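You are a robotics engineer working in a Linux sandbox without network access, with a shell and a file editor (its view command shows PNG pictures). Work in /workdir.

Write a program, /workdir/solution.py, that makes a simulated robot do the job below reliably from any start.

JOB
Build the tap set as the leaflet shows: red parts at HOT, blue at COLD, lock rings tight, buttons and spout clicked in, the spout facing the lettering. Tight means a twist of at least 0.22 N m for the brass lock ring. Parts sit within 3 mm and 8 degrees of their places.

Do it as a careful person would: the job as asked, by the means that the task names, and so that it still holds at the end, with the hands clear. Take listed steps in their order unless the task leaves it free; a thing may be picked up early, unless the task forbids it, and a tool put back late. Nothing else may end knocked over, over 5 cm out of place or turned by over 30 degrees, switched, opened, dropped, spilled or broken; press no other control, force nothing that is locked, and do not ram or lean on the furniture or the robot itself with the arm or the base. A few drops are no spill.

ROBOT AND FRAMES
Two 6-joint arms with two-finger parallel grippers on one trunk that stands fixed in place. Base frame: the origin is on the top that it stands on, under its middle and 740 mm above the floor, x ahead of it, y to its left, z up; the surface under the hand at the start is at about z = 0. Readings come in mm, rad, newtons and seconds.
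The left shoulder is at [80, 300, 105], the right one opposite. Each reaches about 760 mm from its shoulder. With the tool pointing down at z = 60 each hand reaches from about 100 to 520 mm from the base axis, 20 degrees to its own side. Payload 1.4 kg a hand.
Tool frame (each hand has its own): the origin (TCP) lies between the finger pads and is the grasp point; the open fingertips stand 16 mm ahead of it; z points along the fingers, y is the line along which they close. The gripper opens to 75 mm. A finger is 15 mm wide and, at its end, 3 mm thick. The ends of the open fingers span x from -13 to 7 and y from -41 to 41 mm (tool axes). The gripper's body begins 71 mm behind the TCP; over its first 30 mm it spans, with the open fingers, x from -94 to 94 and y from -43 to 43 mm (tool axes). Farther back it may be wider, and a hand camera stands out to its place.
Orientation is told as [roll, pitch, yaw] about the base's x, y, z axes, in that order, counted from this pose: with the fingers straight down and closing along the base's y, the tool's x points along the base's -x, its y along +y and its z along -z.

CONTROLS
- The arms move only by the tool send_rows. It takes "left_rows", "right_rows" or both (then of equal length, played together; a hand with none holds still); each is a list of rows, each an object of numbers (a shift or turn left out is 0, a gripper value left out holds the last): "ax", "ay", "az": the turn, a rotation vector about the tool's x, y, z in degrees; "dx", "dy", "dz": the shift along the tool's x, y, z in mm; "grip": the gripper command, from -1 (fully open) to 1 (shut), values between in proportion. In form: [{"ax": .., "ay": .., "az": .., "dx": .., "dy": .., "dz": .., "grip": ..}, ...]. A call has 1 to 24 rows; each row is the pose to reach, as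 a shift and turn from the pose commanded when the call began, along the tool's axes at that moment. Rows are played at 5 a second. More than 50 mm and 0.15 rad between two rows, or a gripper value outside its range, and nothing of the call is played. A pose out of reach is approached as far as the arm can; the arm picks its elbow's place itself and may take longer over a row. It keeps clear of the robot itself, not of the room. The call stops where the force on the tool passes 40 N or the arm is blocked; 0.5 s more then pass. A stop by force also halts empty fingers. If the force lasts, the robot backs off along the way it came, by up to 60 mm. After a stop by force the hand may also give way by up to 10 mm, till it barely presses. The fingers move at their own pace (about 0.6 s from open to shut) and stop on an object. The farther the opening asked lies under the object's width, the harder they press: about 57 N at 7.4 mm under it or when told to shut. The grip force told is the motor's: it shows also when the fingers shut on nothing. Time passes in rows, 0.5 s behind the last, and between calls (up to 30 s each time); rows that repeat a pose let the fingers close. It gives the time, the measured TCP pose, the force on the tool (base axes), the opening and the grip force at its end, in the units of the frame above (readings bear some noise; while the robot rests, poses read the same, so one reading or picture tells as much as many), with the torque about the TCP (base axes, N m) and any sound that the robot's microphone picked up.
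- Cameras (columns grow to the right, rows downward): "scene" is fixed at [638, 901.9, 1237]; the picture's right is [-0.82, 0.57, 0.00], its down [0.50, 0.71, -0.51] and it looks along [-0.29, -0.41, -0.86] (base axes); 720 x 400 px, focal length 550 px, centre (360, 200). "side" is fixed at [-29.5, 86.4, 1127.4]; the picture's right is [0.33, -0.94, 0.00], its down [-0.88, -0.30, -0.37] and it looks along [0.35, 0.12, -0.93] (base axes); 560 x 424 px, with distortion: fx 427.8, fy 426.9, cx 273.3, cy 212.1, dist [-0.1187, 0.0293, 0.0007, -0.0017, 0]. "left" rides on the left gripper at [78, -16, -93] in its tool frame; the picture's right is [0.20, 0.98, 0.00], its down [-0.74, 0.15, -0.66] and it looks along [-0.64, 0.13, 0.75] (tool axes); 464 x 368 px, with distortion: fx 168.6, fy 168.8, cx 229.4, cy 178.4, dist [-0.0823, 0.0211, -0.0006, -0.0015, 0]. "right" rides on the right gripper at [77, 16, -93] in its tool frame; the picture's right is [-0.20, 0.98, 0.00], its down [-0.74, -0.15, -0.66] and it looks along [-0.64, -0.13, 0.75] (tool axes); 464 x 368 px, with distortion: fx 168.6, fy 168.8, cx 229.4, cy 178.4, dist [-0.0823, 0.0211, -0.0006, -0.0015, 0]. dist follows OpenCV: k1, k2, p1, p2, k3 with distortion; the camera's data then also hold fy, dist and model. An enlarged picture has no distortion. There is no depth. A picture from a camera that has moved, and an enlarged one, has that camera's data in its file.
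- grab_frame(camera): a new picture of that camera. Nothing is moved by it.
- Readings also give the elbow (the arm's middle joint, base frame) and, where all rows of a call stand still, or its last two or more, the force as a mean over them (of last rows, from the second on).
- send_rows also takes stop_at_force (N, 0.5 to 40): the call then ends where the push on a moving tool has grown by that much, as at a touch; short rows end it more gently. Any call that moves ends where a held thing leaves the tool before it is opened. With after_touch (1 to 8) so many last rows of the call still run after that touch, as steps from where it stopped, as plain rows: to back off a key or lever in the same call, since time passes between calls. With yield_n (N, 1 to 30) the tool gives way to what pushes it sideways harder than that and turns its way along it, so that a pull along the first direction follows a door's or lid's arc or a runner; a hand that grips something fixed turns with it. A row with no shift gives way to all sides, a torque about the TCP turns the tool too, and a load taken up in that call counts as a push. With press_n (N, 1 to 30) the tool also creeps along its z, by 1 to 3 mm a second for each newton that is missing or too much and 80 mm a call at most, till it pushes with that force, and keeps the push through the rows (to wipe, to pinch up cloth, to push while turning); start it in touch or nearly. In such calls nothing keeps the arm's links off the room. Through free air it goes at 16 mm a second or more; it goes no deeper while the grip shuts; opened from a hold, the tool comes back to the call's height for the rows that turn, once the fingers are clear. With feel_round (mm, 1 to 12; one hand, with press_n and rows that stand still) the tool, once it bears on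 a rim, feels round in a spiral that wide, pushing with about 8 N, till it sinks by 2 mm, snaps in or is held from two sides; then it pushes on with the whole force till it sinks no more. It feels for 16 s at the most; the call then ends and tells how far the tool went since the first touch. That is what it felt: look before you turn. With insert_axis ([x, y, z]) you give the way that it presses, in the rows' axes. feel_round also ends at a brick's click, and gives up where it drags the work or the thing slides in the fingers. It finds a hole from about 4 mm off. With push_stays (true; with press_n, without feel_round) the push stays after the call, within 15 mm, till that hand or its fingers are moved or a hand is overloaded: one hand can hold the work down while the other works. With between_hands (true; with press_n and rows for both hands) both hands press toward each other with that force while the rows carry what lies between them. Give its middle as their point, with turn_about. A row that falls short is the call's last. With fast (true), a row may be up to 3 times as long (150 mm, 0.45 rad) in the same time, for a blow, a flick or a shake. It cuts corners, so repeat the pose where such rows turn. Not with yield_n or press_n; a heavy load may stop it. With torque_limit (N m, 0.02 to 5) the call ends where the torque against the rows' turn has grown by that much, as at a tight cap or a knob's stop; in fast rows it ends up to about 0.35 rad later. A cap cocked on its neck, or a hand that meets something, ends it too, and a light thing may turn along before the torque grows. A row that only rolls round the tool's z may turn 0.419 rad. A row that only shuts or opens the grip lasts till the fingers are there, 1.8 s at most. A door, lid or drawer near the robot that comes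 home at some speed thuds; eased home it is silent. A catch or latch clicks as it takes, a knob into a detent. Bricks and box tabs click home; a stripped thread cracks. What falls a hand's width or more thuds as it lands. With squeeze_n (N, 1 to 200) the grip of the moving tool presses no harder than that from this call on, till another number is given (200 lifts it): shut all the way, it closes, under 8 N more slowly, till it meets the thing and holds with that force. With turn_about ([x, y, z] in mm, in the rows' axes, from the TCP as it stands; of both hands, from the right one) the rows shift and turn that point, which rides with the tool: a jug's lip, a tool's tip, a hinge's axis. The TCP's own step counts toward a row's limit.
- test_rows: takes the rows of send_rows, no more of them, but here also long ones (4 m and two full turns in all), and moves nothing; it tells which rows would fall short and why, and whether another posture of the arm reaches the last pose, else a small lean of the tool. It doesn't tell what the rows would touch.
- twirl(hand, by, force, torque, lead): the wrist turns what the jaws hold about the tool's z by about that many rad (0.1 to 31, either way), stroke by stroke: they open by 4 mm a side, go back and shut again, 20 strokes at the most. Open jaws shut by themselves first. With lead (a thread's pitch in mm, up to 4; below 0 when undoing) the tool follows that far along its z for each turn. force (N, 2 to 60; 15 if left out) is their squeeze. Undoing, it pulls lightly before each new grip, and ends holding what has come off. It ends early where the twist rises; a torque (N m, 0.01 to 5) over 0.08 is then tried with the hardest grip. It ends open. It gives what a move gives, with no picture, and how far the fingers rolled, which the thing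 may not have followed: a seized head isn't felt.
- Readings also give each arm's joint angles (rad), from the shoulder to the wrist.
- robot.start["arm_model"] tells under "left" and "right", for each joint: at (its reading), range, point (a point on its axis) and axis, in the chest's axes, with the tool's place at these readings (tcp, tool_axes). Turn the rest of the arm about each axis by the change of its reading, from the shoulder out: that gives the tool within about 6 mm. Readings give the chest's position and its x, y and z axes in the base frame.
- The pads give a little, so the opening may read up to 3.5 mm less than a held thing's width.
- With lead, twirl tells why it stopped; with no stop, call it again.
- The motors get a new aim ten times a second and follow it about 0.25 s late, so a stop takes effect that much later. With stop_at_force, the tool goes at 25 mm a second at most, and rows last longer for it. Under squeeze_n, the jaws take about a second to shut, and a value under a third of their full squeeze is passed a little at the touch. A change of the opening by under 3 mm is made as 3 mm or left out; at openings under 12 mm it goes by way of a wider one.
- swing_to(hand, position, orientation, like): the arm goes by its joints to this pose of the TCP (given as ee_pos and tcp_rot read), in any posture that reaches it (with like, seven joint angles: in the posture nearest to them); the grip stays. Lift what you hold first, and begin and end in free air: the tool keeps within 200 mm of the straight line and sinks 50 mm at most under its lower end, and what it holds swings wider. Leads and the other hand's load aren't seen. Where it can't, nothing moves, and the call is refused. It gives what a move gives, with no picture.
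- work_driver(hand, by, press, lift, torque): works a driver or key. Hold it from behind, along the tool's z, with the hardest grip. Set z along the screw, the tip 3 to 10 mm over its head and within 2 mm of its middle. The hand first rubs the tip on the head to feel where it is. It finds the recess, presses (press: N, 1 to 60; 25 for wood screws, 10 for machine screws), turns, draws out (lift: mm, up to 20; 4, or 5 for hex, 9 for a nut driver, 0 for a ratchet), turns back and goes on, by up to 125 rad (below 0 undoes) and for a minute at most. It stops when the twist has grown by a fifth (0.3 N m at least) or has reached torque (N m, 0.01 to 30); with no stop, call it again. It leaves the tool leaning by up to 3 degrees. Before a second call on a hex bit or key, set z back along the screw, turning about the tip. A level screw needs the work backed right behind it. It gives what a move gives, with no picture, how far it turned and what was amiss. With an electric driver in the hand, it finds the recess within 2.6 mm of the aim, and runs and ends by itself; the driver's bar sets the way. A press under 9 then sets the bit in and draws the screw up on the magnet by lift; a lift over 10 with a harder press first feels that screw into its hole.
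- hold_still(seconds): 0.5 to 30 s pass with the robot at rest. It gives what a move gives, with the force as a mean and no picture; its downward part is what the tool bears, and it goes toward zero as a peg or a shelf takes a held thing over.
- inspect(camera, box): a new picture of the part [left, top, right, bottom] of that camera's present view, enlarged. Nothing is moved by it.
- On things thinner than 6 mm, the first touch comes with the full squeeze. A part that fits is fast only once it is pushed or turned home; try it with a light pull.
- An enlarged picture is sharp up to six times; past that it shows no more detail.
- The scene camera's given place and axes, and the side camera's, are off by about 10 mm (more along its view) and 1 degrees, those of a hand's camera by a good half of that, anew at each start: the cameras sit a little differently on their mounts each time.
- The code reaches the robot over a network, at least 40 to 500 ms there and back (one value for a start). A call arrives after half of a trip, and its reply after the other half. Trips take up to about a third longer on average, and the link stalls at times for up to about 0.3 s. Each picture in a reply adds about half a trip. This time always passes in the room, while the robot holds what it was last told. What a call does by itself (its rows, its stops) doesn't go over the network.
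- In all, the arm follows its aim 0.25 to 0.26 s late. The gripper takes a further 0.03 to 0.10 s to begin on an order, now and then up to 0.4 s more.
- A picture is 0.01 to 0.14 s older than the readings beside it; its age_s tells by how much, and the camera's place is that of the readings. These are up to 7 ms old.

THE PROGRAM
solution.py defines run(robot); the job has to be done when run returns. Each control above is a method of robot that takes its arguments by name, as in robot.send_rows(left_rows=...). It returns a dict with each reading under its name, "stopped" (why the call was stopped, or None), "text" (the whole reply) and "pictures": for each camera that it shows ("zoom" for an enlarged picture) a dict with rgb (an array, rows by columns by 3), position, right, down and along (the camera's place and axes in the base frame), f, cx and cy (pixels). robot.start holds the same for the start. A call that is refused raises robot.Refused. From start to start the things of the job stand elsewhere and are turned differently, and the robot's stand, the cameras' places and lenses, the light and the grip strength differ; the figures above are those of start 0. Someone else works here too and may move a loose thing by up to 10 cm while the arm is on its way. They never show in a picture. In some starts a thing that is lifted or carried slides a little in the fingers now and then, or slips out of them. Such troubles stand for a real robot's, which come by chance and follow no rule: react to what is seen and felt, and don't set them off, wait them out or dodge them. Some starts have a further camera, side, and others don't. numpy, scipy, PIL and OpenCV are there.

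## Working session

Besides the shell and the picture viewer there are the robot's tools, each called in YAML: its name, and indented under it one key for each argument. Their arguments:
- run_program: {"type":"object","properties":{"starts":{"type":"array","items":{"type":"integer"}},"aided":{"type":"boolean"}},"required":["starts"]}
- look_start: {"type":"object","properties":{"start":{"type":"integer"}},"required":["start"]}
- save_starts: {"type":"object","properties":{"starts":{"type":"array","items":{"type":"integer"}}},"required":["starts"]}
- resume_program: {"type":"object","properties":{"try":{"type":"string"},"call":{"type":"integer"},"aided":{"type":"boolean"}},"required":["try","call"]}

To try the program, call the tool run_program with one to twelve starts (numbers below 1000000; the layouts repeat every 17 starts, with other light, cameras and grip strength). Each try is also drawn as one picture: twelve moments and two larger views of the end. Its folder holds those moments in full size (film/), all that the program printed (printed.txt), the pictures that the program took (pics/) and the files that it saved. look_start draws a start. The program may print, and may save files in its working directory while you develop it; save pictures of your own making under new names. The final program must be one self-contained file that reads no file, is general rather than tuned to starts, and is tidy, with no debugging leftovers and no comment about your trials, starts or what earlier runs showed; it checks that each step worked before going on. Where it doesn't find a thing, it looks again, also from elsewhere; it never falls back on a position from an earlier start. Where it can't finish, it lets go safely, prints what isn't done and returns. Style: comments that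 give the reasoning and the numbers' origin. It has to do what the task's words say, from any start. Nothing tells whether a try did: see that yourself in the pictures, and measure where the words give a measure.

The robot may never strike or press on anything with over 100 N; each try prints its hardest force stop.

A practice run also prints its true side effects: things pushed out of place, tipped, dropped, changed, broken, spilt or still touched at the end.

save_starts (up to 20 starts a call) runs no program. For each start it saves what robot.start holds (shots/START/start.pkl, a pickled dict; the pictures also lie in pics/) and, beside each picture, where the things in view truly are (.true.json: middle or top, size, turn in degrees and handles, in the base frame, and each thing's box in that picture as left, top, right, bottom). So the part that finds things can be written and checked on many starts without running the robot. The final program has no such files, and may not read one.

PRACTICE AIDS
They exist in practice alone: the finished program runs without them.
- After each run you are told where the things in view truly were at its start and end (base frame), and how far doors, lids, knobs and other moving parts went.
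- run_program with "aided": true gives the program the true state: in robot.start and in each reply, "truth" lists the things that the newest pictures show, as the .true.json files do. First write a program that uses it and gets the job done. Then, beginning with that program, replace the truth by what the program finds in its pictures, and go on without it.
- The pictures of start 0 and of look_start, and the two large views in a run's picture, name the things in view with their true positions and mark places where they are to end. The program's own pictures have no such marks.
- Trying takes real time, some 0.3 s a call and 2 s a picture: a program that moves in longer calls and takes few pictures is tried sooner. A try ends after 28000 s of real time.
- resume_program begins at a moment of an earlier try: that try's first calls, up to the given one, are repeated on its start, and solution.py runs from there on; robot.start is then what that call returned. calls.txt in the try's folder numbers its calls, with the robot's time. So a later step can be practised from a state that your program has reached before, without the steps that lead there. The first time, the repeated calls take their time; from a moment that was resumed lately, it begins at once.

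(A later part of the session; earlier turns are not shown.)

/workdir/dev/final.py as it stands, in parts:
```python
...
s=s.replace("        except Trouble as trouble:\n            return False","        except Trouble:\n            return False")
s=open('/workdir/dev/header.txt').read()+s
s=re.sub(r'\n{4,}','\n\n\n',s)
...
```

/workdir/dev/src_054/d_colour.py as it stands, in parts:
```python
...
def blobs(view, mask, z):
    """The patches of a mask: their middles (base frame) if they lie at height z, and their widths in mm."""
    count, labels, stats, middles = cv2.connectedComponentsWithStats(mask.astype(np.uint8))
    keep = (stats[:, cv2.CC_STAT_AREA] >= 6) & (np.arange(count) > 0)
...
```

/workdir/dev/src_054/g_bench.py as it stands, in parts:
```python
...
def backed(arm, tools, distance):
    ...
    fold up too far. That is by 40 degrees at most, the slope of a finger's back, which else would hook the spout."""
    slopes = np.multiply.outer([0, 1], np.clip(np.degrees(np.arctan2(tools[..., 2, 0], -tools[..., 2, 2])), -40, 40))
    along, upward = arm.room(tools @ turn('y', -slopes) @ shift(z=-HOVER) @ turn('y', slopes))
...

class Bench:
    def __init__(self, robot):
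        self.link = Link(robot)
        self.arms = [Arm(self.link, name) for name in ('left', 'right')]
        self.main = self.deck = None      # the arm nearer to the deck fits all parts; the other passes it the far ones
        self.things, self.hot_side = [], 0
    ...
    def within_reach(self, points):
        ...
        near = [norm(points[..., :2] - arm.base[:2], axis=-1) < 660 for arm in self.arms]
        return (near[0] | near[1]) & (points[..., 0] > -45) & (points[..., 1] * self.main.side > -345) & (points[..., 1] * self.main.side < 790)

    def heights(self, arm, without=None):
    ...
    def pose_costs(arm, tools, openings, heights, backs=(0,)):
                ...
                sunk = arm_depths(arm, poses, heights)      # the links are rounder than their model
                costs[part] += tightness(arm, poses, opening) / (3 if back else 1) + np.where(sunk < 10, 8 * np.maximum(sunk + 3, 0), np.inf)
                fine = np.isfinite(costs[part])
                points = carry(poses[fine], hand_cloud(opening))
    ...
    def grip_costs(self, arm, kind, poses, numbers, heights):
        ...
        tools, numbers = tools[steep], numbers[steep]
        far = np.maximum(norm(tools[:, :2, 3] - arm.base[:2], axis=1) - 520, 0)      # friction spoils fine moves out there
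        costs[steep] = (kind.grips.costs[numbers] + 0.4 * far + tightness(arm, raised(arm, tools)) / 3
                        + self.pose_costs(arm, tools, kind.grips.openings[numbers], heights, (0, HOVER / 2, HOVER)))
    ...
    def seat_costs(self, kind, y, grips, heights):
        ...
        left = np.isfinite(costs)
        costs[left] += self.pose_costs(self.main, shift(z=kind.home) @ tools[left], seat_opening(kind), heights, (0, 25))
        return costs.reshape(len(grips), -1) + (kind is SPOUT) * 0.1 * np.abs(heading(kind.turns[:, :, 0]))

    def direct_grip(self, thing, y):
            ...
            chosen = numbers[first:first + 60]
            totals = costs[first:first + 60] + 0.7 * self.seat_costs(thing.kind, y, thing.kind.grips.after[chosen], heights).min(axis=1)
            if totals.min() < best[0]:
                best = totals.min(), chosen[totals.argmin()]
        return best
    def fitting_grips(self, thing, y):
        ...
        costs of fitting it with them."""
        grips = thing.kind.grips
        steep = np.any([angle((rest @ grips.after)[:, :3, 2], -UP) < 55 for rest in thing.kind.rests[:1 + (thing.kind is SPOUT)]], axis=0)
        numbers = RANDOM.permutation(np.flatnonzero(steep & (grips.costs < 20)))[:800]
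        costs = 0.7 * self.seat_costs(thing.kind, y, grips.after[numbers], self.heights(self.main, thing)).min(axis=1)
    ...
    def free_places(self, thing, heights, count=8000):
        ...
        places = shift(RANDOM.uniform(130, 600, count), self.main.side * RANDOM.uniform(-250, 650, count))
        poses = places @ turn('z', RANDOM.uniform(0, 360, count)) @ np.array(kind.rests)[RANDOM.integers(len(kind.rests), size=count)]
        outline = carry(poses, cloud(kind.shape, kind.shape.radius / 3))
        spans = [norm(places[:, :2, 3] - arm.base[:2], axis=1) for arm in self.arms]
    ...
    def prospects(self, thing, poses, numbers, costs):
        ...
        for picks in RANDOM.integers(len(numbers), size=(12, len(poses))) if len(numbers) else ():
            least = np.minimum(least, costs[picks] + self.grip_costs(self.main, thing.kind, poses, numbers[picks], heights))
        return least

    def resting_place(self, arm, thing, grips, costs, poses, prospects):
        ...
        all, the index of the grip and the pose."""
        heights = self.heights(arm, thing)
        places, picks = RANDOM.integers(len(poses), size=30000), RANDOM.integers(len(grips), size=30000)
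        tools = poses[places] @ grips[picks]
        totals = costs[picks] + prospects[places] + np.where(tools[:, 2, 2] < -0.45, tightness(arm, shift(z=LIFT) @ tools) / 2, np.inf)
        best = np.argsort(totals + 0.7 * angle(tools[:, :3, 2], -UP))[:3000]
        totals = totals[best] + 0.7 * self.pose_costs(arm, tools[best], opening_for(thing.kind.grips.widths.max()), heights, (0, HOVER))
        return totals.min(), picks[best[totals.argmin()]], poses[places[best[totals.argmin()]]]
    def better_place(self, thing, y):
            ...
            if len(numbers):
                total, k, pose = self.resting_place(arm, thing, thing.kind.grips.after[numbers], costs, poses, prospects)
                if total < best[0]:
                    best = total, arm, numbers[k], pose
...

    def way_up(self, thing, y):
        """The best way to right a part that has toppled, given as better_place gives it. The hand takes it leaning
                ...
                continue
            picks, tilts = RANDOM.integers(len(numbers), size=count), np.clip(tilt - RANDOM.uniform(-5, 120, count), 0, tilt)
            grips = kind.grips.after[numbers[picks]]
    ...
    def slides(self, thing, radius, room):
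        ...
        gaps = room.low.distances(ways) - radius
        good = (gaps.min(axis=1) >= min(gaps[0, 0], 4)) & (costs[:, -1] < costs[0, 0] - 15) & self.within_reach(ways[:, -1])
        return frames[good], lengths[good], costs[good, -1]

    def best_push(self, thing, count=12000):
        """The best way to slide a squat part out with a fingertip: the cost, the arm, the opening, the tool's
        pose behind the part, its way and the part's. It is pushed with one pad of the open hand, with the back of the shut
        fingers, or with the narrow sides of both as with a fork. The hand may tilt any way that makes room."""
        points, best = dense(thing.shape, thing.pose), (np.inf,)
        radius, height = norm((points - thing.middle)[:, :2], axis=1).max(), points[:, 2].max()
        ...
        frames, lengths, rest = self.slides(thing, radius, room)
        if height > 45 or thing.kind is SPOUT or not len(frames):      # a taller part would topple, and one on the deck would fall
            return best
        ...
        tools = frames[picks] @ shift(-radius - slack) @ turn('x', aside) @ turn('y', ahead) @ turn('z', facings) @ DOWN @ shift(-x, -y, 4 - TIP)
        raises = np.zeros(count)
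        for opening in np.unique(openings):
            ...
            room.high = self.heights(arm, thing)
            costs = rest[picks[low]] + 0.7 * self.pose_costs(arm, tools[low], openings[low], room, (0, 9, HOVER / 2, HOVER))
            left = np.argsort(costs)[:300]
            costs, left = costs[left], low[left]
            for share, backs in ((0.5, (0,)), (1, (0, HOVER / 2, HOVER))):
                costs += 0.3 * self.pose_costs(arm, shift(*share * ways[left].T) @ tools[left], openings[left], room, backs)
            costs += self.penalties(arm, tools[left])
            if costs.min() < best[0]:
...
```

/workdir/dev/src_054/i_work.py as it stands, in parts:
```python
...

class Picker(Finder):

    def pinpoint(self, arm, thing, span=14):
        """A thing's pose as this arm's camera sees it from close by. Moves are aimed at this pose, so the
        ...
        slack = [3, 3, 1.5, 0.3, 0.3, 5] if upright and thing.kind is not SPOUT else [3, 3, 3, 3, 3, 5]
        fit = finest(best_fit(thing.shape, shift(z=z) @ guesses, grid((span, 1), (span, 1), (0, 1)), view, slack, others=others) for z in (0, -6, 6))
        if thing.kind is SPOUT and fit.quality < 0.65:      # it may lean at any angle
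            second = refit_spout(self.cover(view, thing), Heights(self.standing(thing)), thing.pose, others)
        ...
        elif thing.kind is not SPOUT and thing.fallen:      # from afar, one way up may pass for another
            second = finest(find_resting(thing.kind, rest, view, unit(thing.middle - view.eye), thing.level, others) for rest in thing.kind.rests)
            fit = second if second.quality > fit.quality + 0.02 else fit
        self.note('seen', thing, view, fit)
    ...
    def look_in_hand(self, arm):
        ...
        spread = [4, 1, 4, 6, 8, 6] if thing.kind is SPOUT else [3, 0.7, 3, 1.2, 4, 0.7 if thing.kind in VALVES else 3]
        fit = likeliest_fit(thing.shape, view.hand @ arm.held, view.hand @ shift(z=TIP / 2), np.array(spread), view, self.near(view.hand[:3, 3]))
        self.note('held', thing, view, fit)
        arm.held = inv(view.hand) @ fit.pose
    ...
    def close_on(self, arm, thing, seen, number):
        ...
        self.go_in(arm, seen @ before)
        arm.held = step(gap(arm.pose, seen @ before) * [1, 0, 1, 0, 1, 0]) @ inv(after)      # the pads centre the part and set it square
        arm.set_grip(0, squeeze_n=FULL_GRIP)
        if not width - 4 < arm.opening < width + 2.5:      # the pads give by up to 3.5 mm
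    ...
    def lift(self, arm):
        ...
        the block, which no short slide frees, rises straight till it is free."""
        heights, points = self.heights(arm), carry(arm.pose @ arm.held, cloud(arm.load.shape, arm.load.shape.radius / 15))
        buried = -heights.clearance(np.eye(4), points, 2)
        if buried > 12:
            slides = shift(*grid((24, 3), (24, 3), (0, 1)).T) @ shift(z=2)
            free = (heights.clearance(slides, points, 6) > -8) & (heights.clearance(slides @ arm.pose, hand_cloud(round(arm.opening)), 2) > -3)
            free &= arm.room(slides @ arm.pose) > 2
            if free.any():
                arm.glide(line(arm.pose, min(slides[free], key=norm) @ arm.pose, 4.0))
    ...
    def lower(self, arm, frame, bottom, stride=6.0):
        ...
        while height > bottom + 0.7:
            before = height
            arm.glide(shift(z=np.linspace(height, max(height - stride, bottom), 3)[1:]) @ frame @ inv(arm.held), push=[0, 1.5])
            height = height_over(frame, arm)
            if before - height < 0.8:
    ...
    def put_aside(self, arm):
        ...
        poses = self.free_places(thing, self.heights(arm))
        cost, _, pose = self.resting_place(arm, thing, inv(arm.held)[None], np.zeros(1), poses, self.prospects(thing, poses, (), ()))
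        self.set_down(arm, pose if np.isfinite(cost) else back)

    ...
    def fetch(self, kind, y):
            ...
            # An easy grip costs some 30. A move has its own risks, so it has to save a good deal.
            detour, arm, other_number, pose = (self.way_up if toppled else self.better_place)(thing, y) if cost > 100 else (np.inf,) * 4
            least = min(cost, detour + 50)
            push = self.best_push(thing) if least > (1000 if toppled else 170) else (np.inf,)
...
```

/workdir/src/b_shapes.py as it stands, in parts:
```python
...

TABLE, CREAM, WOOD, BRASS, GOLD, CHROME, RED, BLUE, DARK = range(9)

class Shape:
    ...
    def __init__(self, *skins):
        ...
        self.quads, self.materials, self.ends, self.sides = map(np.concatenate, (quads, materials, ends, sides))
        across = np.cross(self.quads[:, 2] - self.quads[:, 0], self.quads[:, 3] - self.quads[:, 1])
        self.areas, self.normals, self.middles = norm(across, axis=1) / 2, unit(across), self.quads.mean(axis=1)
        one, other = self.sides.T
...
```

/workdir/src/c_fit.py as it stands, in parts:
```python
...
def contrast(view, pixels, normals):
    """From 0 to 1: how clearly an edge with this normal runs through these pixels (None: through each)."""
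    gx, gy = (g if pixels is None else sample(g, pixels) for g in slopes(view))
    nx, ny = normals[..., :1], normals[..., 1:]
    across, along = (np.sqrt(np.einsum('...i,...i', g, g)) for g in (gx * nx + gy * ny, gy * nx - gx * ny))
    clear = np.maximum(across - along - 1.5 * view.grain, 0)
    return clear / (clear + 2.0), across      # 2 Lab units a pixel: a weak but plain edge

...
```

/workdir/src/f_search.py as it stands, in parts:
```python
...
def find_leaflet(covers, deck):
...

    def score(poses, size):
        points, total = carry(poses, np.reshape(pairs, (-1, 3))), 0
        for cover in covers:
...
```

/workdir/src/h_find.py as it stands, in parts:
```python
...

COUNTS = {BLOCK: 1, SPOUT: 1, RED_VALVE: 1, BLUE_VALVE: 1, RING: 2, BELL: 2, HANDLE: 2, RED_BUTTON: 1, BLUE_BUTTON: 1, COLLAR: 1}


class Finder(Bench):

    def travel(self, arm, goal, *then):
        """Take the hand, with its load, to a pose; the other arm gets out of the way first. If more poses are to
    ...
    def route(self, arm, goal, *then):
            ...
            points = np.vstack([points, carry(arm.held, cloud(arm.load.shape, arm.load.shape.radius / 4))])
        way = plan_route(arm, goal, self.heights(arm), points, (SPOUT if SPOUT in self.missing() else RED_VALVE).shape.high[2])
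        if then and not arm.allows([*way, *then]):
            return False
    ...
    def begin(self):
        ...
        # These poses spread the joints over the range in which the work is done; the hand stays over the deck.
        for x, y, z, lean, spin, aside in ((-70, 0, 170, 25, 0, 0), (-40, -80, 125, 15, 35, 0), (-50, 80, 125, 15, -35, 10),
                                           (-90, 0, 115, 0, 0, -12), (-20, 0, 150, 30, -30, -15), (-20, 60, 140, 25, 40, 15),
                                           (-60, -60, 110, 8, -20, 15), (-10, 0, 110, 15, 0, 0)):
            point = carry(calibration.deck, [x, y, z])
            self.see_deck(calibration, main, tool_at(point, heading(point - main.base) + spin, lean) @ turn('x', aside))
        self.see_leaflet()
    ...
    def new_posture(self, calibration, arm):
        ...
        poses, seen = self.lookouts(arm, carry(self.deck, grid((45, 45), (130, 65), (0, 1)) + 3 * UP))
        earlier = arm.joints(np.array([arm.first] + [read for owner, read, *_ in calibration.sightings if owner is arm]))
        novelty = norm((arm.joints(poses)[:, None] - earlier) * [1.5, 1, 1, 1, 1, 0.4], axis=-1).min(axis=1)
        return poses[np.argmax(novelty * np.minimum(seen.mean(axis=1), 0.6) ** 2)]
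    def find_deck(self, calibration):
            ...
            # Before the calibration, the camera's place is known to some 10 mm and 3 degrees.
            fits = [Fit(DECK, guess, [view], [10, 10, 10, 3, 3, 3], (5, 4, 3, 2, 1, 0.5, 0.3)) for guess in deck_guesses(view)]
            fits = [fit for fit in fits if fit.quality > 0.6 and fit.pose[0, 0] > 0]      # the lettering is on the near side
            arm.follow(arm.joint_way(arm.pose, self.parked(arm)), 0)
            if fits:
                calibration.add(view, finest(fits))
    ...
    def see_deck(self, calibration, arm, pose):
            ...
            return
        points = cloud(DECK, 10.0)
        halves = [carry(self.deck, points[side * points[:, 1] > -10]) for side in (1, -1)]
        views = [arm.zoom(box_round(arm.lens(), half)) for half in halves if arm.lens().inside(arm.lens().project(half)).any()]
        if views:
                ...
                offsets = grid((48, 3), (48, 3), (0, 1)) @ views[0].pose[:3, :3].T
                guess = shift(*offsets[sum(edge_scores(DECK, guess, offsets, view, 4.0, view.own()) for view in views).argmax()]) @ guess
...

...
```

```bash
cd /workdir; cat > /tmp/e3.py <<'EOF'
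import sys; sys.path.insert(0,'/workdir/dev')
from ed import *
G='g_bench.py'
sub(G,'''        return (near[0] | near[1]) & (points[..., 0] > -45) & (points[..., 1] * self.main.side > -345) & (points[..., 1] * self.main.side < 790)
''','''        aside = points[..., 1] * self.main.side
        return (near[0] | near[1]) & (points[..., 0] > -45) & (aside > -345) & (aside < 790)
''')
sub(G,'''                costs[part] += tightness(arm, poses, opening) / (3 if back else 1) + np.where(sunk < 10, 8 * np.maximum(sunk + 3, 0), np.inf)
''','''                costs[part] += np.where(sunk < 10, 8 * np.maximum(sunk + 3, 0), np.inf)
                costs[part] += tightness(arm, poses, opening) / (3 if back else 1)
''')
sub(G,'''        far = np.maximum(norm(tools[:, :2, 3] - arm.base[:2], axis=1) - 520, 0)      # friction spoils fine moves out there
''','''        far = np.maximum(norm(tools[:, :2, 3] - arm.base[:2], axis=1) - 520, 0)      # friction spoils fine moves there
''')
sub(G,'''        costs[left] += self.pose_costs(self.main, shift(z=kind.home) @ tools[left], seat_opening(kind), heights, (0, 25))
''','''        homes = shift(z=kind.home) @ tools[left]
        costs[left] += self.pose_costs(self.main, homes, seat_opening(kind), heights, (0, 25))
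''')
sub(G,'''            totals = costs[first:first + 60] + 0.7 * self.seat_costs(thing.kind, y, thing.kind.grips.after[chosen], heights).min(axis=1)
''','''            fitting = self.seat_costs(thing.kind, y, thing.kind.grips.after[chosen], heights).min(axis=1)
            totals = costs[first:first + 60] + 0.7 * fitting
''')
sub(G,'''        grips = thing.kind.grips
        steep = np.any([angle((rest @ grips.after)[:, :3, 2], -UP) < 55 for rest in thing.kind.rests[:1 + (thing.kind is SPOUT)]], axis=0)
''','''        grips, rests = thing.kind.grips, thing.kind.rests[:2 if thing.kind is SPOUT else 1]
        steep = np.any([angle((rest @ grips.after)[:, :3, 2], -UP) < 55 for rest in rests], axis=0)
''')
sub(G,'''        poses = places @ turn('z', RANDOM.uniform(0, 360, count)) @ np.array(kind.rests)[RANDOM.integers(len(kind.rests), size=count)]
''','''        places = places @ turn('z', RANDOM.uniform(0, 360, count))
        poses = places @ np.array(kind.rests)[RANDOM.integers(len(kind.rests), size=count)]
''')
sub(G,'''            least = np.minimum(least, costs[picks] + self.grip_costs(self.main, thing.kind, poses, numbers[picks], heights))
''','''            taking = self.grip_costs(self.main, thing.kind, poses, numbers[picks], heights)
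            least = np.minimum(least, costs[picks] + taking)
''')
sub(G,'''        heights = self.heights(arm, thing)
        places, picks = RANDOM''','''        heights, opening = self.heights(arm, thing), opening_for(thing.kind.grips.widths.max())
        places, picks = RANDOM''')
sub(G,'''        totals = costs[picks] + prospects[places] + np.where(tools[:, 2, 2] < -0.45, tightness(arm, shift(z=LIFT) @ tools) / 2, np.inf)
''','''        above = np.where(tools[:, 2, 2] < -0.45, tightness(arm, shift(z=LIFT) @ tools) / 2, np.inf)
        totals = costs[picks] + prospects[places] + above
''')
sub(G,'''self.pose_costs(arm, tools[best], opening_for(thing.kind.grips.widths.max()), heights, (0, HOVER))''','''self.pose_costs(arm, tools[best], opening, heights, (0, HOVER))''')
sub(G,'''                total, k, pose = self.resting_place(arm, thing, thing.kind.grips.after[numbers], costs, poses, prospects)
''','''                grips = thing.kind.grips.after[numbers]
                total, k, pose = self.resting_place(arm, thing, grips, costs, poses, prospects)
''')
between(G,'''            picks, tilts = RANDOM.integers(len(numbers), size=count)''','''            if totals.min() < best[0]:
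                best = totals.min(), arm, numbers[picks[left''','''            picks = RANDOM.integers(len(numbers), size=count)
            tilts = np.clip(tilt - RANDOM.uniform(-5, 120, count), 0, tilt)
            grips = kind.grips.after[numbers[picks]]
            spots = shift(*places[RANDOM.integers(len(places), size=count)].T)
            spots = spots @ turn('z', RANDOM.uniform(0, 360, count))
            # The line along which the fingers close stays level, and the part turns about it.
            spins = 180 * RANDOM.integers(2, size=count) - heading(grips[:, :3, 1])
            poses = kind.grounded(spots @ turn('x', tilts) @ turn('z', spins))
            drops = np.maximum(1.5 - lowest(poses @ grips, hand_cloud(opening)), 0)
            poses, rests = shift(z=drops) @ poses, kind.falls[tilts.astype(int)]
            tools = poses @ grips
            totals = (costs - askew[numbers])[picks] + 3 * rests + 1.5 * np.abs(tilts - rests)
            totals += np.where(drops < 35, 4 * drops, np.inf)
            totals += tightness(arm, tools) + tightness(arm, shift(z=LIFT) @ tools) / 2
            left, heights = np.argsort(totals)[:2500], self.heights(arm, thing)
            totals = totals[left] + 0.7 * self.pose_costs(arm, tools[left], opening, heights, (0, HOVER))
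            # The main hand should be able to take it again from the side of its top.
            again = spots[left] @ shift(z=30) @ turn('x', np.minimum(rests[left], 42))
            heights = self.heights(self.main, thing)
            totals += np.min([self.pose_costs(self.main, again @ turn('z', spin) @ DOWN, opening, heights).clip(0, 150)
                              for spin in (90, -90)], axis=0)
''')
sub(G,'''        good = (gaps.min(axis=1) >= min(gaps[0, 0], 4)) & (costs[:, -1] < costs[0, 0] - 15) & self.within_reach(ways[:, -1])
''','''        good = (gaps.min(axis=1) >= min(gaps[0, 0], 4)) & (costs[:, -1] < costs[0, 0] - 15)
        good &= self.within_reach(ways[:, -1])
''')
between(G,'''        """The best way to slide a squat part''','''        points, best = dense''','''        """The best way to slide a squat part out with a fingertip: the cost, the arm, the opening, the tool's pose
        behind the part, its way and the part's. It is pushed with one pad of the open hand, with the back of the
        shut fingers, or with the narrow sides of both as with a fork. The hand may tilt any way that makes room."""
''')
between(G,'''        if height > 45 or''','''        raises = np.zeros(count)''','''        # A taller part would topple, and one on the deck would fall.
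        if height > 45 or thing.kind is SPOUT or not len(frames):
            return best
        # The opening, the place on the fingers that pushes, and the hand's heading from the push's.
        wide = {min(round(2 * radius + extra), 75) for extra in (12, 35, 60)}
        modes = [(round(radius), 7.5, 0, 180)]
        modes += [(max(w, 0), 0, side * w / 2, side * 90) for w in (-4, *wide) for side in (1, -1)]
        openings, x, y, facings = np.array(modes)[RANDOM.integers(len(modes), size=count)].T
        picks = RANDOM.integers(len(frames), size=count)
        aside, ahead = RANDOM.uniform([-35, -25], [35, 35], (count, 2)).T
        overhang = np.maximum(ahead + 9 * (openings == 0), 0)      # a finger's back slopes by 9 degrees
        slack = 3 + height * np.tan(np.radians(overhang))
        tips = frames[picks] @ shift(-radius - slack) @ turn('x', aside) @ turn('y', ahead) @ turn('z', facings)
        tools = tips @ DOWN @ shift(-x, -y, 4 - TIP)
''')
sub(G,'''            costs = rest[picks[low]] + 0.7 * self.pose_costs(arm, tools[low], openings[low], room, (0, 9, HOVER / 2, HOVER))
''','''            costs = self.pose_costs(arm, tools[low], openings[low], room, (0, 9, HOVER / 2, HOVER))
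            costs = rest[picks[low]] + 0.7 * costs
''')
sub(G,'''                costs += 0.3 * self.pose_costs(arm, shift(*share * ways[left].T) @ tools[left], openings[left], room, backs)
''','''                moved = shift(*share * ways[left].T) @ tools[left]
                costs += 0.3 * self.pose_costs(arm, moved, openings[left], room, backs)
''')
H='h_find.py'
sub(H,'''HANDLE: 2, RED_BUTTON: 1, BLUE_BUTTON: 1, COLLAR: 1}''','''HANDLE: 2,
          RED_BUTTON: 1, BLUE_BUTTON: 1, COLLAR: 1}''')
sub(H,'''        way = plan_route(arm, goal, self.heights(arm), points, (SPOUT if SPOUT in self.missing() else RED_VALVE).shape.high[2])
''','''        tallest = SPOUT if SPOUT in self.missing() else RED_VALVE
        way = plan_route(arm, goal, self.heights(arm), points, tallest.shape.high[2])
''')
between(H,'''        for x, y, z, lean, spin, aside in (''','''            point = carry(calibration.deck''','''        for x, y, z, lean, spin, aside in (
                (-70, 0, 170, 25, 0, 0), (-40, -80, 125, 15, 35, 0), (-50, 80, 125, 15, -35, 10),
                (-90, 0, 115, 0, 0, -12), (-20, 0, 150, 30, -30, -15), (-20, 60, 140, 25, 40, 15),
                (-60, -60, 110, 8, -20, 15), (-10, 0, 110, 15, 0, 0)):
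''')
sub(H,'''        earlier = arm.joints(np.array([arm.first] + [read for owner, read, *_ in calibration.sightings if owner is arm]))
''','''        reads = [read for owner, read, *_ in calibration.sightings if owner is arm]
        earlier = arm.joints(np.array([arm.first, *reads]))
''')
sub(H,'''            fits = [Fit(DECK, guess, [view], [10, 10, 10, 3, 3, 3], (5, 4, 3, 2, 1, 0.5, 0.3)) for guess in deck_guesses(view)]
            fits = [fit for fit in fits if fit.quality > 0.6 and fit.pose[0, 0] > 0]      # the lettering is on the near side
''','''            fits = [Fit(DECK, guess, [view], [10, 10, 10, 3, 3, 3], (5, 4, 3, 2, 1, 0.5, 0.3))
                    for guess in deck_guesses(view)]
            fits = [fit for fit in fits if fit.quality > 0.6 and fit.pose[0, 0] > 0]      # lettering on the near side
''')
sub(H,'''        points = cloud(DECK, 10.0)
''','''        points, lens = cloud(DECK, 10.0), arm.lens()
''')
sub(H,'''[arm.zoom(box_round(arm.lens(), half)) for half in halves if arm.lens().inside(arm.lens().project(half)).any()]''','''[arm.zoom(box_round(lens, half)) for half in halves if lens.inside(lens.project(half)).any()]''')
sub(H,'''                guess = shift(*offsets[sum(edge_scores(DECK, guess, offsets, view, 4.0, view.own()) for view in views).argmax()]) @ guess
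''','''                scores = sum(edge_scores(DECK, guess, offsets, view, 4.0, view.own()) for view in views)
                guess = shift(*offsets[scores.argmax()]) @ guess
''')
sub(H,'''        return Cover(view, self.standing(without) + view.own()[:1] + [limb for arm in self.arms for limb in arm.limbs(arm.pose)])
''','''        limbs = [limb for arm in self.arms for limb in arm.limbs(arm.pose)]
        return Cover(view, self.standing(without) + view.own()[:1] + limbs)
''')
sub(H,'''        poses = arm.around(*RANDOM.uniform([-70, 130, 150, 5, -110], [110 if arm is self.main else 5, 420, 300, 45, 110], (1000, 5)).T)
''','''        outward = 110 if arm is self.main else 5
        poses = arm.around(*RANDOM.uniform([-70, 130, 150, 5, -110], [outward, 420, 300, 45, 110], (1000, 5)).T)
''')
sub(H,'''        seen = (np.abs(x) < 1.1 * z) & (y < -0.03 * z) & (y > -0.85 * z)      # the half of the picture that is free of the fingers
''','''        # Only that half of the picture counts which is free of the fingers.
        seen = (np.abs(x) < 1.1 * z) & (y < -0.03 * z) & (y > -0.85 * z)
''')
sub(H,'''        steep = (norm(ground - view.eye, axis=-1) < 2.3 * (view.eye[2] - level)) & (pixels[..., 1] < view.centre[1] + 25)
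''','''        steep = norm(ground - view.eye, axis=-1) < 2.3 * (view.eye[2] - level)
        steep &= pixels[..., 1] < view.centre[1] + 25
''')
sub(H,'''            self.accept(view, [(BLOCK, find_resting(BLOCK, BLOCK.rests[0], view, unit(place - view.eye), 0.0, self.near(place), 42.0))], 0.0)
''','''            fit = find_resting(BLOCK, BLOCK.rests[0], view, unit(place - view.eye), 0.0, self.near(place), 42.0)
            self.accept(view, [(BLOCK, fit)], 0.0)
''')
sub(H,'''        return self.accept(view, [(SPOUT, refit_spout(self.cover(view), heights, poses[0], self.near(poses[0, :3, 3])))], 0.0)
''','''        fit = refit_spout(self.cover(view), heights, poses[0], self.near(poses[0, :3, 3]))
        return self.accept(view, [(SPOUT, fit)], 0.0)
''')
sub(H,'''        return [(shape, pose) for shape, pose in self.standing(without) if norm(''','''        return [(shape, pose) for shape, pose in self.standing(without)
                if norm(''')
sub(H,'''        shown = {m for m in (RED, BLUE, BRASS, GOLD, CHROME) if np.sum(coloured(view, m) * close) > 15 * view.scale(place) ** 2}
''','''        speck = 15 * view.scale(place) ** 2      # 15 square millimetres
        shown = {m for m in (RED, BLUE, BRASS, GOLD, CHROME) if np.sum(coloured(view, m) * close) > speck}
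''')
sub(H,'''level, others)) for kind in kinds for rest in kind.rests[:None if fallen else 1]]''','''level, others))
                for kind in kinds for rest in kind.rests[:None if fallen else 1]]''')
sub(H,'''            if fit.quality > GOOD_FIT + 0.13 * (kind in (SPOUT, BLOCK) and not level or share < 0.7) and colours > 0.3 and share > 0.4:
''','''            strict = share < 0.7 or (kind in (SPOUT, BLOCK) and not level)
            if fit.quality > GOOD_FIT + 0.13 * strict and colours > 0.3 and share > 0.4:
''')
I='i_work.py'
sub(I,'''        fit = finest(best_fit(thing.shape, shift(z=z) @ guesses, grid((span, 1), (span, 1), (0, 1)), view, slack, others=others) for z in (0, -6, 6))
''','''        offsets = grid((span, 1), (span, 1), (0, 1))
        fit = finest(best_fit(thing.shape, shift(z=z) @ guesses, offsets, view, slack, others=others)
                     for z in (0, -6, 6))
''')
sub(I,'''            second = finest(find_resting(thing.kind, rest, view, unit(thing.middle - view.eye), thing.level, others) for rest in thing.kind.rests)
''','''            ray = unit(thing.middle - view.eye)
            second = finest(find_resting(thing.kind, rest, view, ray, thing.level, others) for rest in thing.kind.rests)
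''')
sub(I,'''        fit = likeliest_fit(thing.shape, view.hand @ arm.held, view.hand @ shift(z=TIP / 2), np.array(spread), view, self.near(view.hand[:3, 3]))
''','''        pinch, others = view.hand @ shift(z=TIP / 2), self.near(view.hand[:3, 3])
        fit = likeliest_fit(thing.shape, view.hand @ arm.held, pinch, np.array(spread), view, others)
''')
sub(I,'''        arm.held = step(gap(arm.pose, seen @ before) * [1, 0, 1, 0, 1, 0]) @ inv(after)      # the pads centre the part and set it square
''','''        # The pads centre the part and set it square; the hand's other errors stay in the grip.
        arm.held = step(gap(arm.pose, seen @ before) * [1, 0, 1, 0, 1, 0]) @ inv(after)
''')
sub(I,'''        heights, points = self.heights(arm), carry(arm.pose @ arm.held, cloud(arm.load.shape, arm.load.shape.radius / 15))
''','''        heights, shape = self.heights(arm), arm.load.shape
        points = carry(arm.pose @ arm.held, cloud(shape, shape.radius / 15))
''')
sub(I,'''            free = (heights.clearance(slides, points, 6) > -8) & (heights.clearance(slides @ arm.pose, hand_cloud(round(arm.opening)), 2) > -3)
            free &= arm.room(slides @ arm.pose) > 2
''','''            free = (heights.clearance(slides, points, 6) > -8) & (arm.room(slides @ arm.pose) > 2)
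            free &= heights.clearance(slides @ arm.pose, hand_cloud(round(arm.opening)), 2) > -3
''')
sub(I,'''            before = height
            arm.glide(shift(z=np.linspace(height, max(height - stride, bottom), 3)[1:]) @ frame @ inv(arm.held), push=[0, 1.5])
''','''            before, way = height, np.linspace(height, max(height - stride, bottom), 3)[1:]
            arm.glide(shift(z=way) @ frame @ inv(arm.held), push=[0, 1.5])
''')
sub(I,'''        cost, _, pose = self.resting_place(arm, thing, inv(arm.held)[None], np.zeros(1), poses, self.prospects(thing, poses, (), ()))
''','''        prospects = self.prospects(thing, poses, (), ())
        cost, _, pose = self.resting_place(arm, thing, inv(arm.held)[None], np.zeros(1), poses, prospects)
''')
sub(I,'''            detour, arm, other_number, pose = (self.way_up if toppled else self.better_place)(thing, y) if cost > 100 else (np.inf,) * 4
''','''            detour = np.inf
            if cost > 100:
                detour, arm, other_number, pose = self.way_up(thing) if toppled else self.better_place(thing, y)
''')
sub(G,"def way_up(self, thing, y):","def way_up(self, thing):")
J='j_fit.py'
sub(J,'''    return homes[best], norm(errors[best, :2]) < 2.5 and errors[best, 2] < 2.2 and norm(errors[best, 3:5 + bool(kind.period)]) < 6
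''','''    aside, high, askew = norm(errors[best, :2]), errors[best, 2], norm(errors[best, 3:6 if kind.period else 5])
    return homes[best], aside < 2.5 and high < 2.2 and askew < 6
''')
sub(J,'''else thing.pose) for thing in self.things if thing not in here]''','''else thing.pose)
                          for thing in self.things if thing not in here]''')
sub(J,'''        top = kind.home + kind.shape.high[2] + 3
        poses, seen = self.lookouts(arm, carry(seat, [(-40, 0, 3), (0, -40, 3), (0, 40, 3), (0, 0, max(top, 72)), (0, 0, max(top, 72) + 10)]))
''','''        top = max(kind.home + kind.shape.high[2] + 3, 72)      # over the valve's pin at least
        spots = carry(seat, [(-40, 0, 3), (0, -40, 3), (0, 40, 3), (0, 0, top), (0, 0, top + 10)])
        poses, seen = self.lookouts(arm, spots)
''')
sub(J,'''        self.travel(arm, poses[np.argmax(seen.mean(axis=1) ** 2 * np.minimum(angle(ways, UP), 35) / norm(ways, axis=1))])
''','''        merits = seen.mean(axis=1) ** 2 * np.minimum(angle(ways, UP), 35) / norm(ways, axis=1)
        self.travel(arm, poses[merits.argmax()])
''')
sub(J,'''        deepest = LOOSE_SPOUT if kind is SPOUT and not self.link.clicked else shift(z=RING_TIGHT if kind is RING else kind.home)
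''','''        deepest = LOOSE_SPOUT if kind is SPOUT and not self.link.clicked else at_home(kind)
''')
sub(J,'''    homes = shift(z=RING_TIGHT if kind is RING else kind.home) @ kind.turns''','''    homes = at_home(kind) @ kind.turns''')
sub(J,'''def well_down(''','''def at_home(kind):
    """A finished part's pose in its seat's frame."""
    return shift(z=RING_TIGHT if kind is RING else kind.home)


def well_down(''')
sub(J,'''        others = [(DECK, frame @ shift(y=-gap(self.deck, frame)[1]))] + [(other.shape, other.pose) for other in self.things if other.fitted]
''','''        others = [(DECK, frame @ shift(y=-gap(self.deck, frame)[1]))]
        others += [(other.shape, other.pose) for other in self.things if other.fitted]
''')
between(J,'''            # The chamfers lead a part in''','''                arm.reach(shift(z=height + 3)''','''            # The chamfers lead a part in from 1.5 mm off. Where it stands on a rim instead, the soft arm cannot
            # rub it across, so it is raised and tried at six spots round about. The handle's square is also turned
            # a little.
            ways = turn('z', RANDOM.uniform(0, 60) + np.array([0, 120, 240, 60, 180, 300]))[:, :3, 0]
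            spots = frame @ shift(*radius * ways.T) @ turn('z', (kind is HANDLE) * 2 * radius * ways[:, 0])
            for spot in [frame, *spots]:
''')
sub(J,'''        spare = sum(heights.clearance(deepest, points[points[:, 2] < -30], margin) > margin - 2 for margin in (2, 6, 10, 14))
''','''        bulk = points[points[:, 2] < -30]
        spare = sum(heights.clearance(deepest, bulk, margin) > margin - 2 for margin in (2, 6, 10, 14))
''')
sub(J,'''        stroke = max(strokes, key=lambda run: spare[run].min() ** 2 * (len(run) - 1.5 - 0.1 * abs(run.mean() - len(spare) // 2)))
''','''        middle = len(spare) // 2
        stroke = max(strokes, key=lambda arc: spare[arc].min() ** 2 * (len(arc) - 1.5 - 0.1 * abs(arc.mean() - middle)))
''')
sub(J,'''            arm.follow(about @ turn('z', np.linspace(-back, 0, int(abs(back) / 8) + 2)[1:]) @ inv(about) @ sunk @ tools[0], 0)
''','''            swing = about @ turn('z', np.linspace(-back, 0, int(abs(back) / 8) + 2)[1:]) @ inv(about)
            arm.follow(swing @ sunk @ tools[0], 0)
''')
between(J,'''        ways = self.pose_costs(arm, tools.reshape''','''        return numbers[picks[best]]''','''        heights = self.heights(arm, spout)
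        ways = self.pose_costs(arm, tools.reshape(-1, 4, 4), seat_opening(SPOUT), heights, (0, HOVER))
        ways = ways.reshape(len(picks), -1)
        steps = np.maximum(np.cumprod(ways < 120, axis=1).sum(axis=1), 1)
        ends, left = ways[np.arange(len(picks)), steps - 1].clip(0, 120), len(turns) - steps
        best = np.argmin(costs[picks] + ends + 10 * left + 60 * (left > 0))
''')
EOF
python3 /tmp/e3.py; awk 'length>120 && $0 !~ /^ *self\.(log|note)\(/ {print FILENAME":"FNR":"$0}' src/*.py; python3 dev/build.py; python3 dev/final.py; cat dev/dead.py | head -30; grep -n "way_up" dev/*.py | grep -v "tap.py\|final_046" | head
```

```text
2562 lines; longest 120
from feas import *
def critical(n,kind,r):
    j=layout(n); j.things=[t for t in j.things if t.kind is LEAFLET]
    done=[s for s in STEPS[:[k for k,y in STEPS].index(kind)]]
    for k,y in done:
        t=Thing(k,j.deck@shift(y=y,z=k.home if k is not RING else 4.5)); t.fitted=True; j.things.append(t)
    H=Heights(j.standing()); rad=kind.shape.high[0]
    while True:
        p=np.r_[r.uniform([-30,-600],[620,600]),0]; g=H.distances(p)-rad; rr=[norm(p[:2]-a.base[:2]) for a in j.arms]
        if min(rr)>95 and g>0 and j.within_reach(p) and (g<12 or min(rr)<118) and p[0]<j.deck[0,3]+90 and min(rr)<560: break
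    t=Thing(kind,shift(*p)@turn('z',r.uniform(0,90))); j.things.append(t); return j,t,g
if __name__=='__main__':
  kind={k.name.split()[-1]:k for k in K.values()}[sys.argv[1]]
  for seed in range(int(sys.argv[2]),int(sys.argv[3])):
    r=np.random.default_rng(seed); n=[0,1,2,3,15][seed%5]; j,t,g=critical(n,kind,r); y=r.choice([-100,100])*(kind is not COLLAR); t0=time.time()
    txt='%d deck%s at%s gap %.0f r %.0f:'%(seed,j.deck[:2,3].round(),t.middle[:2].round(),g,min(norm(t.middle[:2]-a.base[:2]) for a in j.arms))
    for it in range(6):
        cost,gr=j.direct_grip(t,y); det,arm,g2,p=j.better_place(t,y) if cost>100 else (np.inf,)*4
        least=min(cost,det+50); push=j.best_push(t) if least>170 else (np.inf,)
        if push[0]<least: txt+=' push%s %.0f/%.0f op%d lean%.0f %s>'%('m' if push[1] is j.main else 'h',push[0],least,push[2],angle(push[3][:3,2],-UP),push[5][:2].round()); t.pose=shift(*push[5])@t.pose
        elif det+50<cost: txt+=' %s%.0f/%.0f>'%('m' if arm is j.main else 'h',det,cost); t.pose=p
        elif gr is None: txt+=' STUCK'; break
        else: txt+=' %.0f'%cost+(' (push %.0f)'%push[0])*int(least>170); break
    print(txt,'%.0fs'%(time.time()-t0),flush=True)
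```

```bash
cd /workdir; cat > /tmp/chk.py <<'EOF'
import ast,re,collections,builtins,symtable
s=open('/workdir/solution.py').read(); t=ast.parse(s)
loads=collections.Counter(); 
for n in ast.walk(t):
    if isinstance(n,ast.Name) and isinstance(n.ctx,ast.Load): loads[n.id]+=1
    if isinstance(n,ast.Attribute) and isinstance(n.ctx,ast.Load): loads[n.attr]+=1
for n in ast.walk(t):
    if isinstance(n,(ast.FunctionDef,ast.ClassDef)) and not loads[n.name] and not n.name.startswith('__'): print('unused def',n.name)
    if isinstance(n,ast.Attribute) and isinstance(n.ctx,ast.Store) and not loads[n.attr]: print('unused attr',n.attr,n.lineno)
    if isinstance(n,ast.FunctionDef):
        st={x.id for x in ast.walk(n) if isinstance(x,ast.Name) and isinstance(x.ctx,ast.Store)}|{a.arg for a in n.args.args}
        ld={x.id for x in ast.walk(n) if isinstance(x,ast.Name) and isinstance(x.ctx,ast.Load)}
        u=st-ld-{'_','self'}
        if u: print('unused local',n.name,u)
top=symtable.symtable(s,'s','exec'); g={x.get_name() for x in top.get_symbols() if x.is_assigned() or x.is_imported() or x.is_namespace()}
for x in g:
    if not loads[x]: print('unused global',x)
def walk(tb):
    for x in tb.get_symbols():
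        if x.is_global() and x.get_name() not in g and not hasattr(builtins,x.get_name()): print('undefined',x.get_name(),tb.get_name())
        if tb.get_type()=='function' and x.is_local() and x.get_name() in g: print('shadows',x.get_name(),'in',tb.get_name())
    for c in tb.get_children(): walk(c)
walk(top)
print(re.findall(r'.*\b(?:trial|start \d|run \d|debug|TODO|truth|open\(|pickle)\b.*',s))
EOF
python3 /tmp/chk.py; cat dev/feas.py | head -40
```

```text
unused local blobs {'labels'}
unused def run
unused local score {'size'}
unused global TABLE
unused global run
shadows z in shift
shadows a in turn
shadows a in angle
shadows a in off_line
shadows z in on_ray
shadows z in at_height
shadows a in apart
shadows a in joint_way
shadows z in around
shadows a in around
shadows across in __init__
shadows a in edges
shadows a in marks
shadows a in scatter
shadows a in lathe
shadows z in lathe
shadows z in prism
shadows z in handle_shape
shadows a in genexpr
shadows z in spout_shape
shadows z in across
shadows z in __init__
shadows z in grips
shadows across in contrast
shadows a in __init__
shadows z in blobs
shadows a in hand_cloud
shadows a in plan_route
shadows a in deck_guesses
shadows a in score
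shadows slopes in backed
shadows z in begin
shadows contrast in see_leaflet
shadows z in lookouts
shadows z in genexpr
shadows step in build
[]
import sys,pickle,glob,time; sys.path.insert(0,'/workdir/dev'); sys.path.insert(0,'/workdir')
from ld import *
from tru import truth
N={'red valve':RED_VALVE,'blue valve':BLUE_VALVE,'silver bell cover':BELL,'gold cross handle':HANDLE,'gold spout collar':COLLAR,'brass lock ring':RING,'red button':RED_BUTTON,'blue button':BLUE_BUTTON,'silver spout':SPOUT,'valve block':BLOCK,'tap set leaflet':LEAFLET}
class R:
    def __init__(s,n): s.start=pickle.load(open(f'/workdir/shots/{n}/start.pkl','rb'))
def layout(n,noise=0,seed=0):
    fs=[f for f in sorted(glob.glob('/workdir/runs/*/found.pkl')) if int(f.split('start')[-1].split('/')[0])%17==n]
    if not fs: return None
    deck,F=pickle.load(open(fs[-1],'rb'))[:2]
    j=Fitter(R(n)); j.deck=deck; j.choose(j.arms[int(deck[1,3]<0)])
    r=np.random.default_rng(seed)
    for t in truth(n):
        k=N[t['name']]
        if k in (SPOUT,LEAFLET,BLOCK):
            p=[p for m,p in F if m==k.name]
            if not p: print('no',k.name); continue
            p=p[0]; p=shift(*(t['centre']-carry(p,k.shape.middle))*[1,1,k is SPOUT])@p if k is not LEAFLET else p
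        else: p=shift(*t['centre'][:2])@turn('z',t['yaw'])
        j.things.append(Thing(k,shift(*r.normal(size=2)*noise)@p))
    return j
STEPS=[(RED_VALVE,100),(BLUE_VALVE,-100)]+[(k,y) for k in (RING,BELL,HANDLE) for y in (100,-100)]+[(RED_BUTTON,100),(BLUE_BUTTON,-100),(COLLAR,0),(SPOUT,0)]
if __name__=='__main__':
  for n in map(int,sys.argv[2:]):
    j=layout(n%17,float(sys.argv[1]),n)
    if j is None: continue
    out=[]; t0=time.time()
    for k,y in STEPS:
        c=[t for t in j.things if t.kind is k and not t.fitted]
        if not c: continue
        t=min(c,key=lambda t:norm(t.middle-(j.deck@shift(y=y))[:3,3])); txt=k.name[:6]+':'
        for it in range(5):
            cost,g=j.direct_grip(t,y)
            det,arm,g2,p=j.better_place(t,y) if cost>100 else (np.inf,)*4
            if det+30<cost: txt+=' %s%.0f/%.0f>'%('m' if arm is j.main else 'h',det,cost); t.pose=p
            elif g is None: txt+=' STUCK%s'%t.middle.round(); break
            else: txt+=' %.0f'%cost; break
        t.pose,t.fitted=j.deck@shift(y=y,z=k.home if k is not RING else 4.5),True; out.append(txt)
    print(n,j.deck[:2,3].round(),'|'.join(out),'%.0fs'%(time.time()-t0),flush=True)
```

```bash
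cd /workdir; cat > /tmp/e4.py <<'EOF'
import sys; sys.path.insert(0,'/workdir/dev')
from ed import *
sub('d_colour.py','count, labels, stats','count, _, stats')
sub('b_shapes.py','TABLE, CREAM, WOOD, BRASS, GOLD, CHROME, RED, BLUE, DARK = range(9)','CREAM, WOOD, BRASS, GOLD, CHROME, RED, BLUE, DARK = range(8)      # the materials')
sub('b_shapes.py','''        across = np.cross(self.quads''','''        faces = np.cross(self.quads''')
sub('b_shapes.py','norm(across, axis=1) / 2, unit(across)','norm(faces, axis=1) / 2, unit(faces)')
sub('c_fit.py','    across, along = (np.sqrt','    over, along = (np.sqrt')
sub('c_fit.py','np.maximum(across - along','np.maximum(over - along')
sub('c_fit.py','(clear + 2.0), across ','(clear + 2.0), over ')
sub('c_fit.py','''    """From 0 to 1: how clearly an edge with this normal runs through these pixels (None: through each)."""''',
'''    """From 0 to 1, how clearly an edge with this normal runs through these pixels (None: through each); and the
    picture's slope over that edge."""''')
between('g_bench.py','''    slopes = np.multiply.outer([0, 1]''','''class Bench''','''    slants = np.multiply.outer([0, 1], np.clip(np.degrees(np.arctan2(tools[..., 2, 0], -tools[..., 2, 2])), -40, 40))
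    along, upward = arm.room(tools @ turn('y', -slants) @ shift(z=-HOVER) @ turn('y', slants))
    slant = np.where((along < 12) & (upward > along + 2), slants[1], 0)
    return tools @ turn('y', -slant) @ shift(z=-np.multiply.outer(distance, np.ones_like(slant))) @ turn('y', slant)


''')
sub('g_bench.py','''class Bench:
''','''class Bench:
    """The things on the table, and plans for handling them. Plans are compared by their costs, in which a degree
    of the hand's lean counts about 1; the other weights rank the risks against that."""

''')
sub('h_find.py','''class Finder(Bench):
''','''class Finder(Bench):
    """Takes the hands through free air and finds the things with their cameras."""
''')
sub('i_work.py','''class Picker(Finder):
''','''class Picker(Finder):
    """Takes parts, carries them and sets them down."""
''')
sub('j_fit.py','''class Fitter(Picker):
''','''class Fitter(Picker):
    """Fits the parts on the deck. A seat is named by its y in the deck's frame."""
''')
sub('h_find.py','pose, contrast = find_leaflet','pose, lighter = find_leaflet')
sub('h_find.py','heading(pose[:3, 0]), contrast)','heading(pose[:3, 0]), lighter)')
sub('h_find.py','if contrast > 0.15','if lighter > 0.15')
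sub('f_search.py','''    def score(poses, size):
        points, total = carry''','''    def score(poses, _):
        points, total = carry''')
sub('j_fit.py','''        pairs = [VALVES, (RING, RING), (BELL, BELL), (HANDLE, HANDLE), BUTTONS]
        for kind, y in [step for pair in pairs for step in zip(pair, (hot, -hot))] + [(COLLAR, 0.0), (SPOUT, 0.0)]:
            self.attempt(kind, y)
''','''        for at_hot, at_cold in VALVES, (RING, RING), (BELL, BELL), (HANDLE, HANDLE), BUTTONS:
            self.attempt(at_hot, hot)
            self.attempt(at_cold, -hot)
        self.attempt(COLLAR, 0.0)
        self.attempt(SPOUT, 0.0)
''')
EOF
python3 /tmp/e4.py; python3 dev/build.py; python3 dev/final.py; python3 /tmp/chk.py | grep -v "shadows [az] "; cat dev/ld.py | head -8
cat > /tmp/eq.py <<'EOF'
import sys,glob,types,pickle,numpy as np
sys.path.insert(0,'/workdir/dev'); sys.path.insert(0,'/workdir')
from tru import truth
def mod(src):
    m=types.ModuleType('m'); exec(compile(src,'m','exec'),m.__dict__); return m
old=mod('\n\n'.join(open(f).read() for f in sorted(glob.glob('/workdir/dev/src_054/*.py')))); new=mod(open('/workdir/solution.py').read())
for n in 'RED_VALVE BLUE_VALVE RING BELL HANDLE RED_BUTTON BLUE_BUTTON COLLAR SPOUT'.split():
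    a,b=getattr(old,n),getattr(new,n)
    ok=all(np.array_equal(getattr(a.shape,k),getattr(b.shape,k)) for k in 'quads ends sides sharp'.split()) and np.array_equal(a.shape.materials-1,b.shape.materials)
    ok&=all(np.allclose(x,y) for x,y in zip(a.grips,b.grips)) and np.allclose(a.rests,b.rests) and all(getattr(a,k)==getattr(b,k) for k in 'name period over home proud least_bite'.split())
    print(n,ok,end='; ')
class R:
    def __init__(s,n): s.start=pickle.load(open(f'/workdir/shots/{n}/start.pkl','rb'))
def flat(x):
    if isinstance(x,(tuple,list)): return np.concatenate([flat(v) for v in x])
    if hasattr(x,'name'): return np.array([len(x.name)])
    return np.ravel(np.asarray(-1 if x is None else x,float))
res=[]
for m in old,new:
    f=sorted(glob.glob('/workdir/runs/054_start58/found.pkl'))[-1]; deck,F=pickle.load(open(f,'rb'))[:2]
    K={k.name:k for k in vars(m).values() if isinstance(k,m.Kind)}
    j=m.Fitter(R(7)); j.deck=deck; j.choose(j.arms[int(deck[1,3]<0)]); j.things=[m.Thing(K[n],p) for n,p in F]
    out=[]
    for k in (m.SPOUT,m.RED_BUTTON,m.HANDLE):
        t=[t for t in j.things if t.kind is k][0]
        out+=[j.direct_grip(t,0),j.better_place(t,0)]
    t=[t for t in j.things if t.kind is m.RING][0]; t.pose=m.shift(*(deck@m.shift(-80,30))[:2,3]); out.append(j.best_push(t))
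    t=[t for t in j.things if t.kind is m.BELL][0]; t.pose=m.shift(*t.pose[:2,3])@m.BELL.rests[1]; out.append(j.way_up(t,0) if m is old else j.way_up(t))
    t=[t for t in j.things if t.kind is m.SPOUT][0]; t.pose=deck@m.turn('z',-110)@m.LOOSE_SPOUT; out.append(j.turning_grip(t,-110))
    out.append(m.plan_route(types.SimpleNamespace(**{k:getattr(j.main,k) for k in 'pose joints around limits chain room joint_way bones name'.split()},allows=lambda w:True),j.parked(j.main),j.heights(j.main),m.hand_cloud(75),80))
    out.append([j.lookouts(a,m.grid((300,100),(300,100),(0,1)))[1] for a in j.arms])
    res.append(out)
print([flat(a).shape==flat(b).shape and np.allclose(flat(a),flat(b)) for a,b in zip(*res)],[round(float(flat(a)[0]),1) for a in res[1]])
EOF
python3 /tmp/eq.py
```

```text
2571 lines; longest 120
unused def run
unused global run
[]
import sys,pickle,glob; sys.path.insert(0,'/workdir/dev'); sys.path.insert(0,'/workdir')
from draw import *
def load(f):
    tag,name,pose,q,rgb,focal,centre,cam,hand,op=pickle.load(open(f,'rb'))
    v=View(dict(rgb=rgb,f=focal[0],fy=focal[1],cx=centre[0],cy=centre[1],position=cam[:3,3],right=cam[:3,0],down=cam[:3,1],along=cam[:3,2])); v.hand,v.opening=hand,op
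    return tag,name,pose,q,v
K={k.name:k for k in (RED_VALVE,BLUE_VALVE,RING,BELL,HANDLE,RED_BUTTON,BLUE_BUTTON,COLLAR,SPOUT,BLOCK)}
K['leaflet']=LEAFLET
RED_VALVE True; BLUE_VALVE True; RING True; BELL True; HANDLE True; RED_BUTTON True; BLUE_BUTTON True; COLLAR True; SPOUT True; [True, True, True, True, True, True, True, True, True, True, True] [inf, 160.9, 38.5, 60.2, 17.7, 26.8, 114.8, 126.2, 14804.0, -1.0, 0.0]
```

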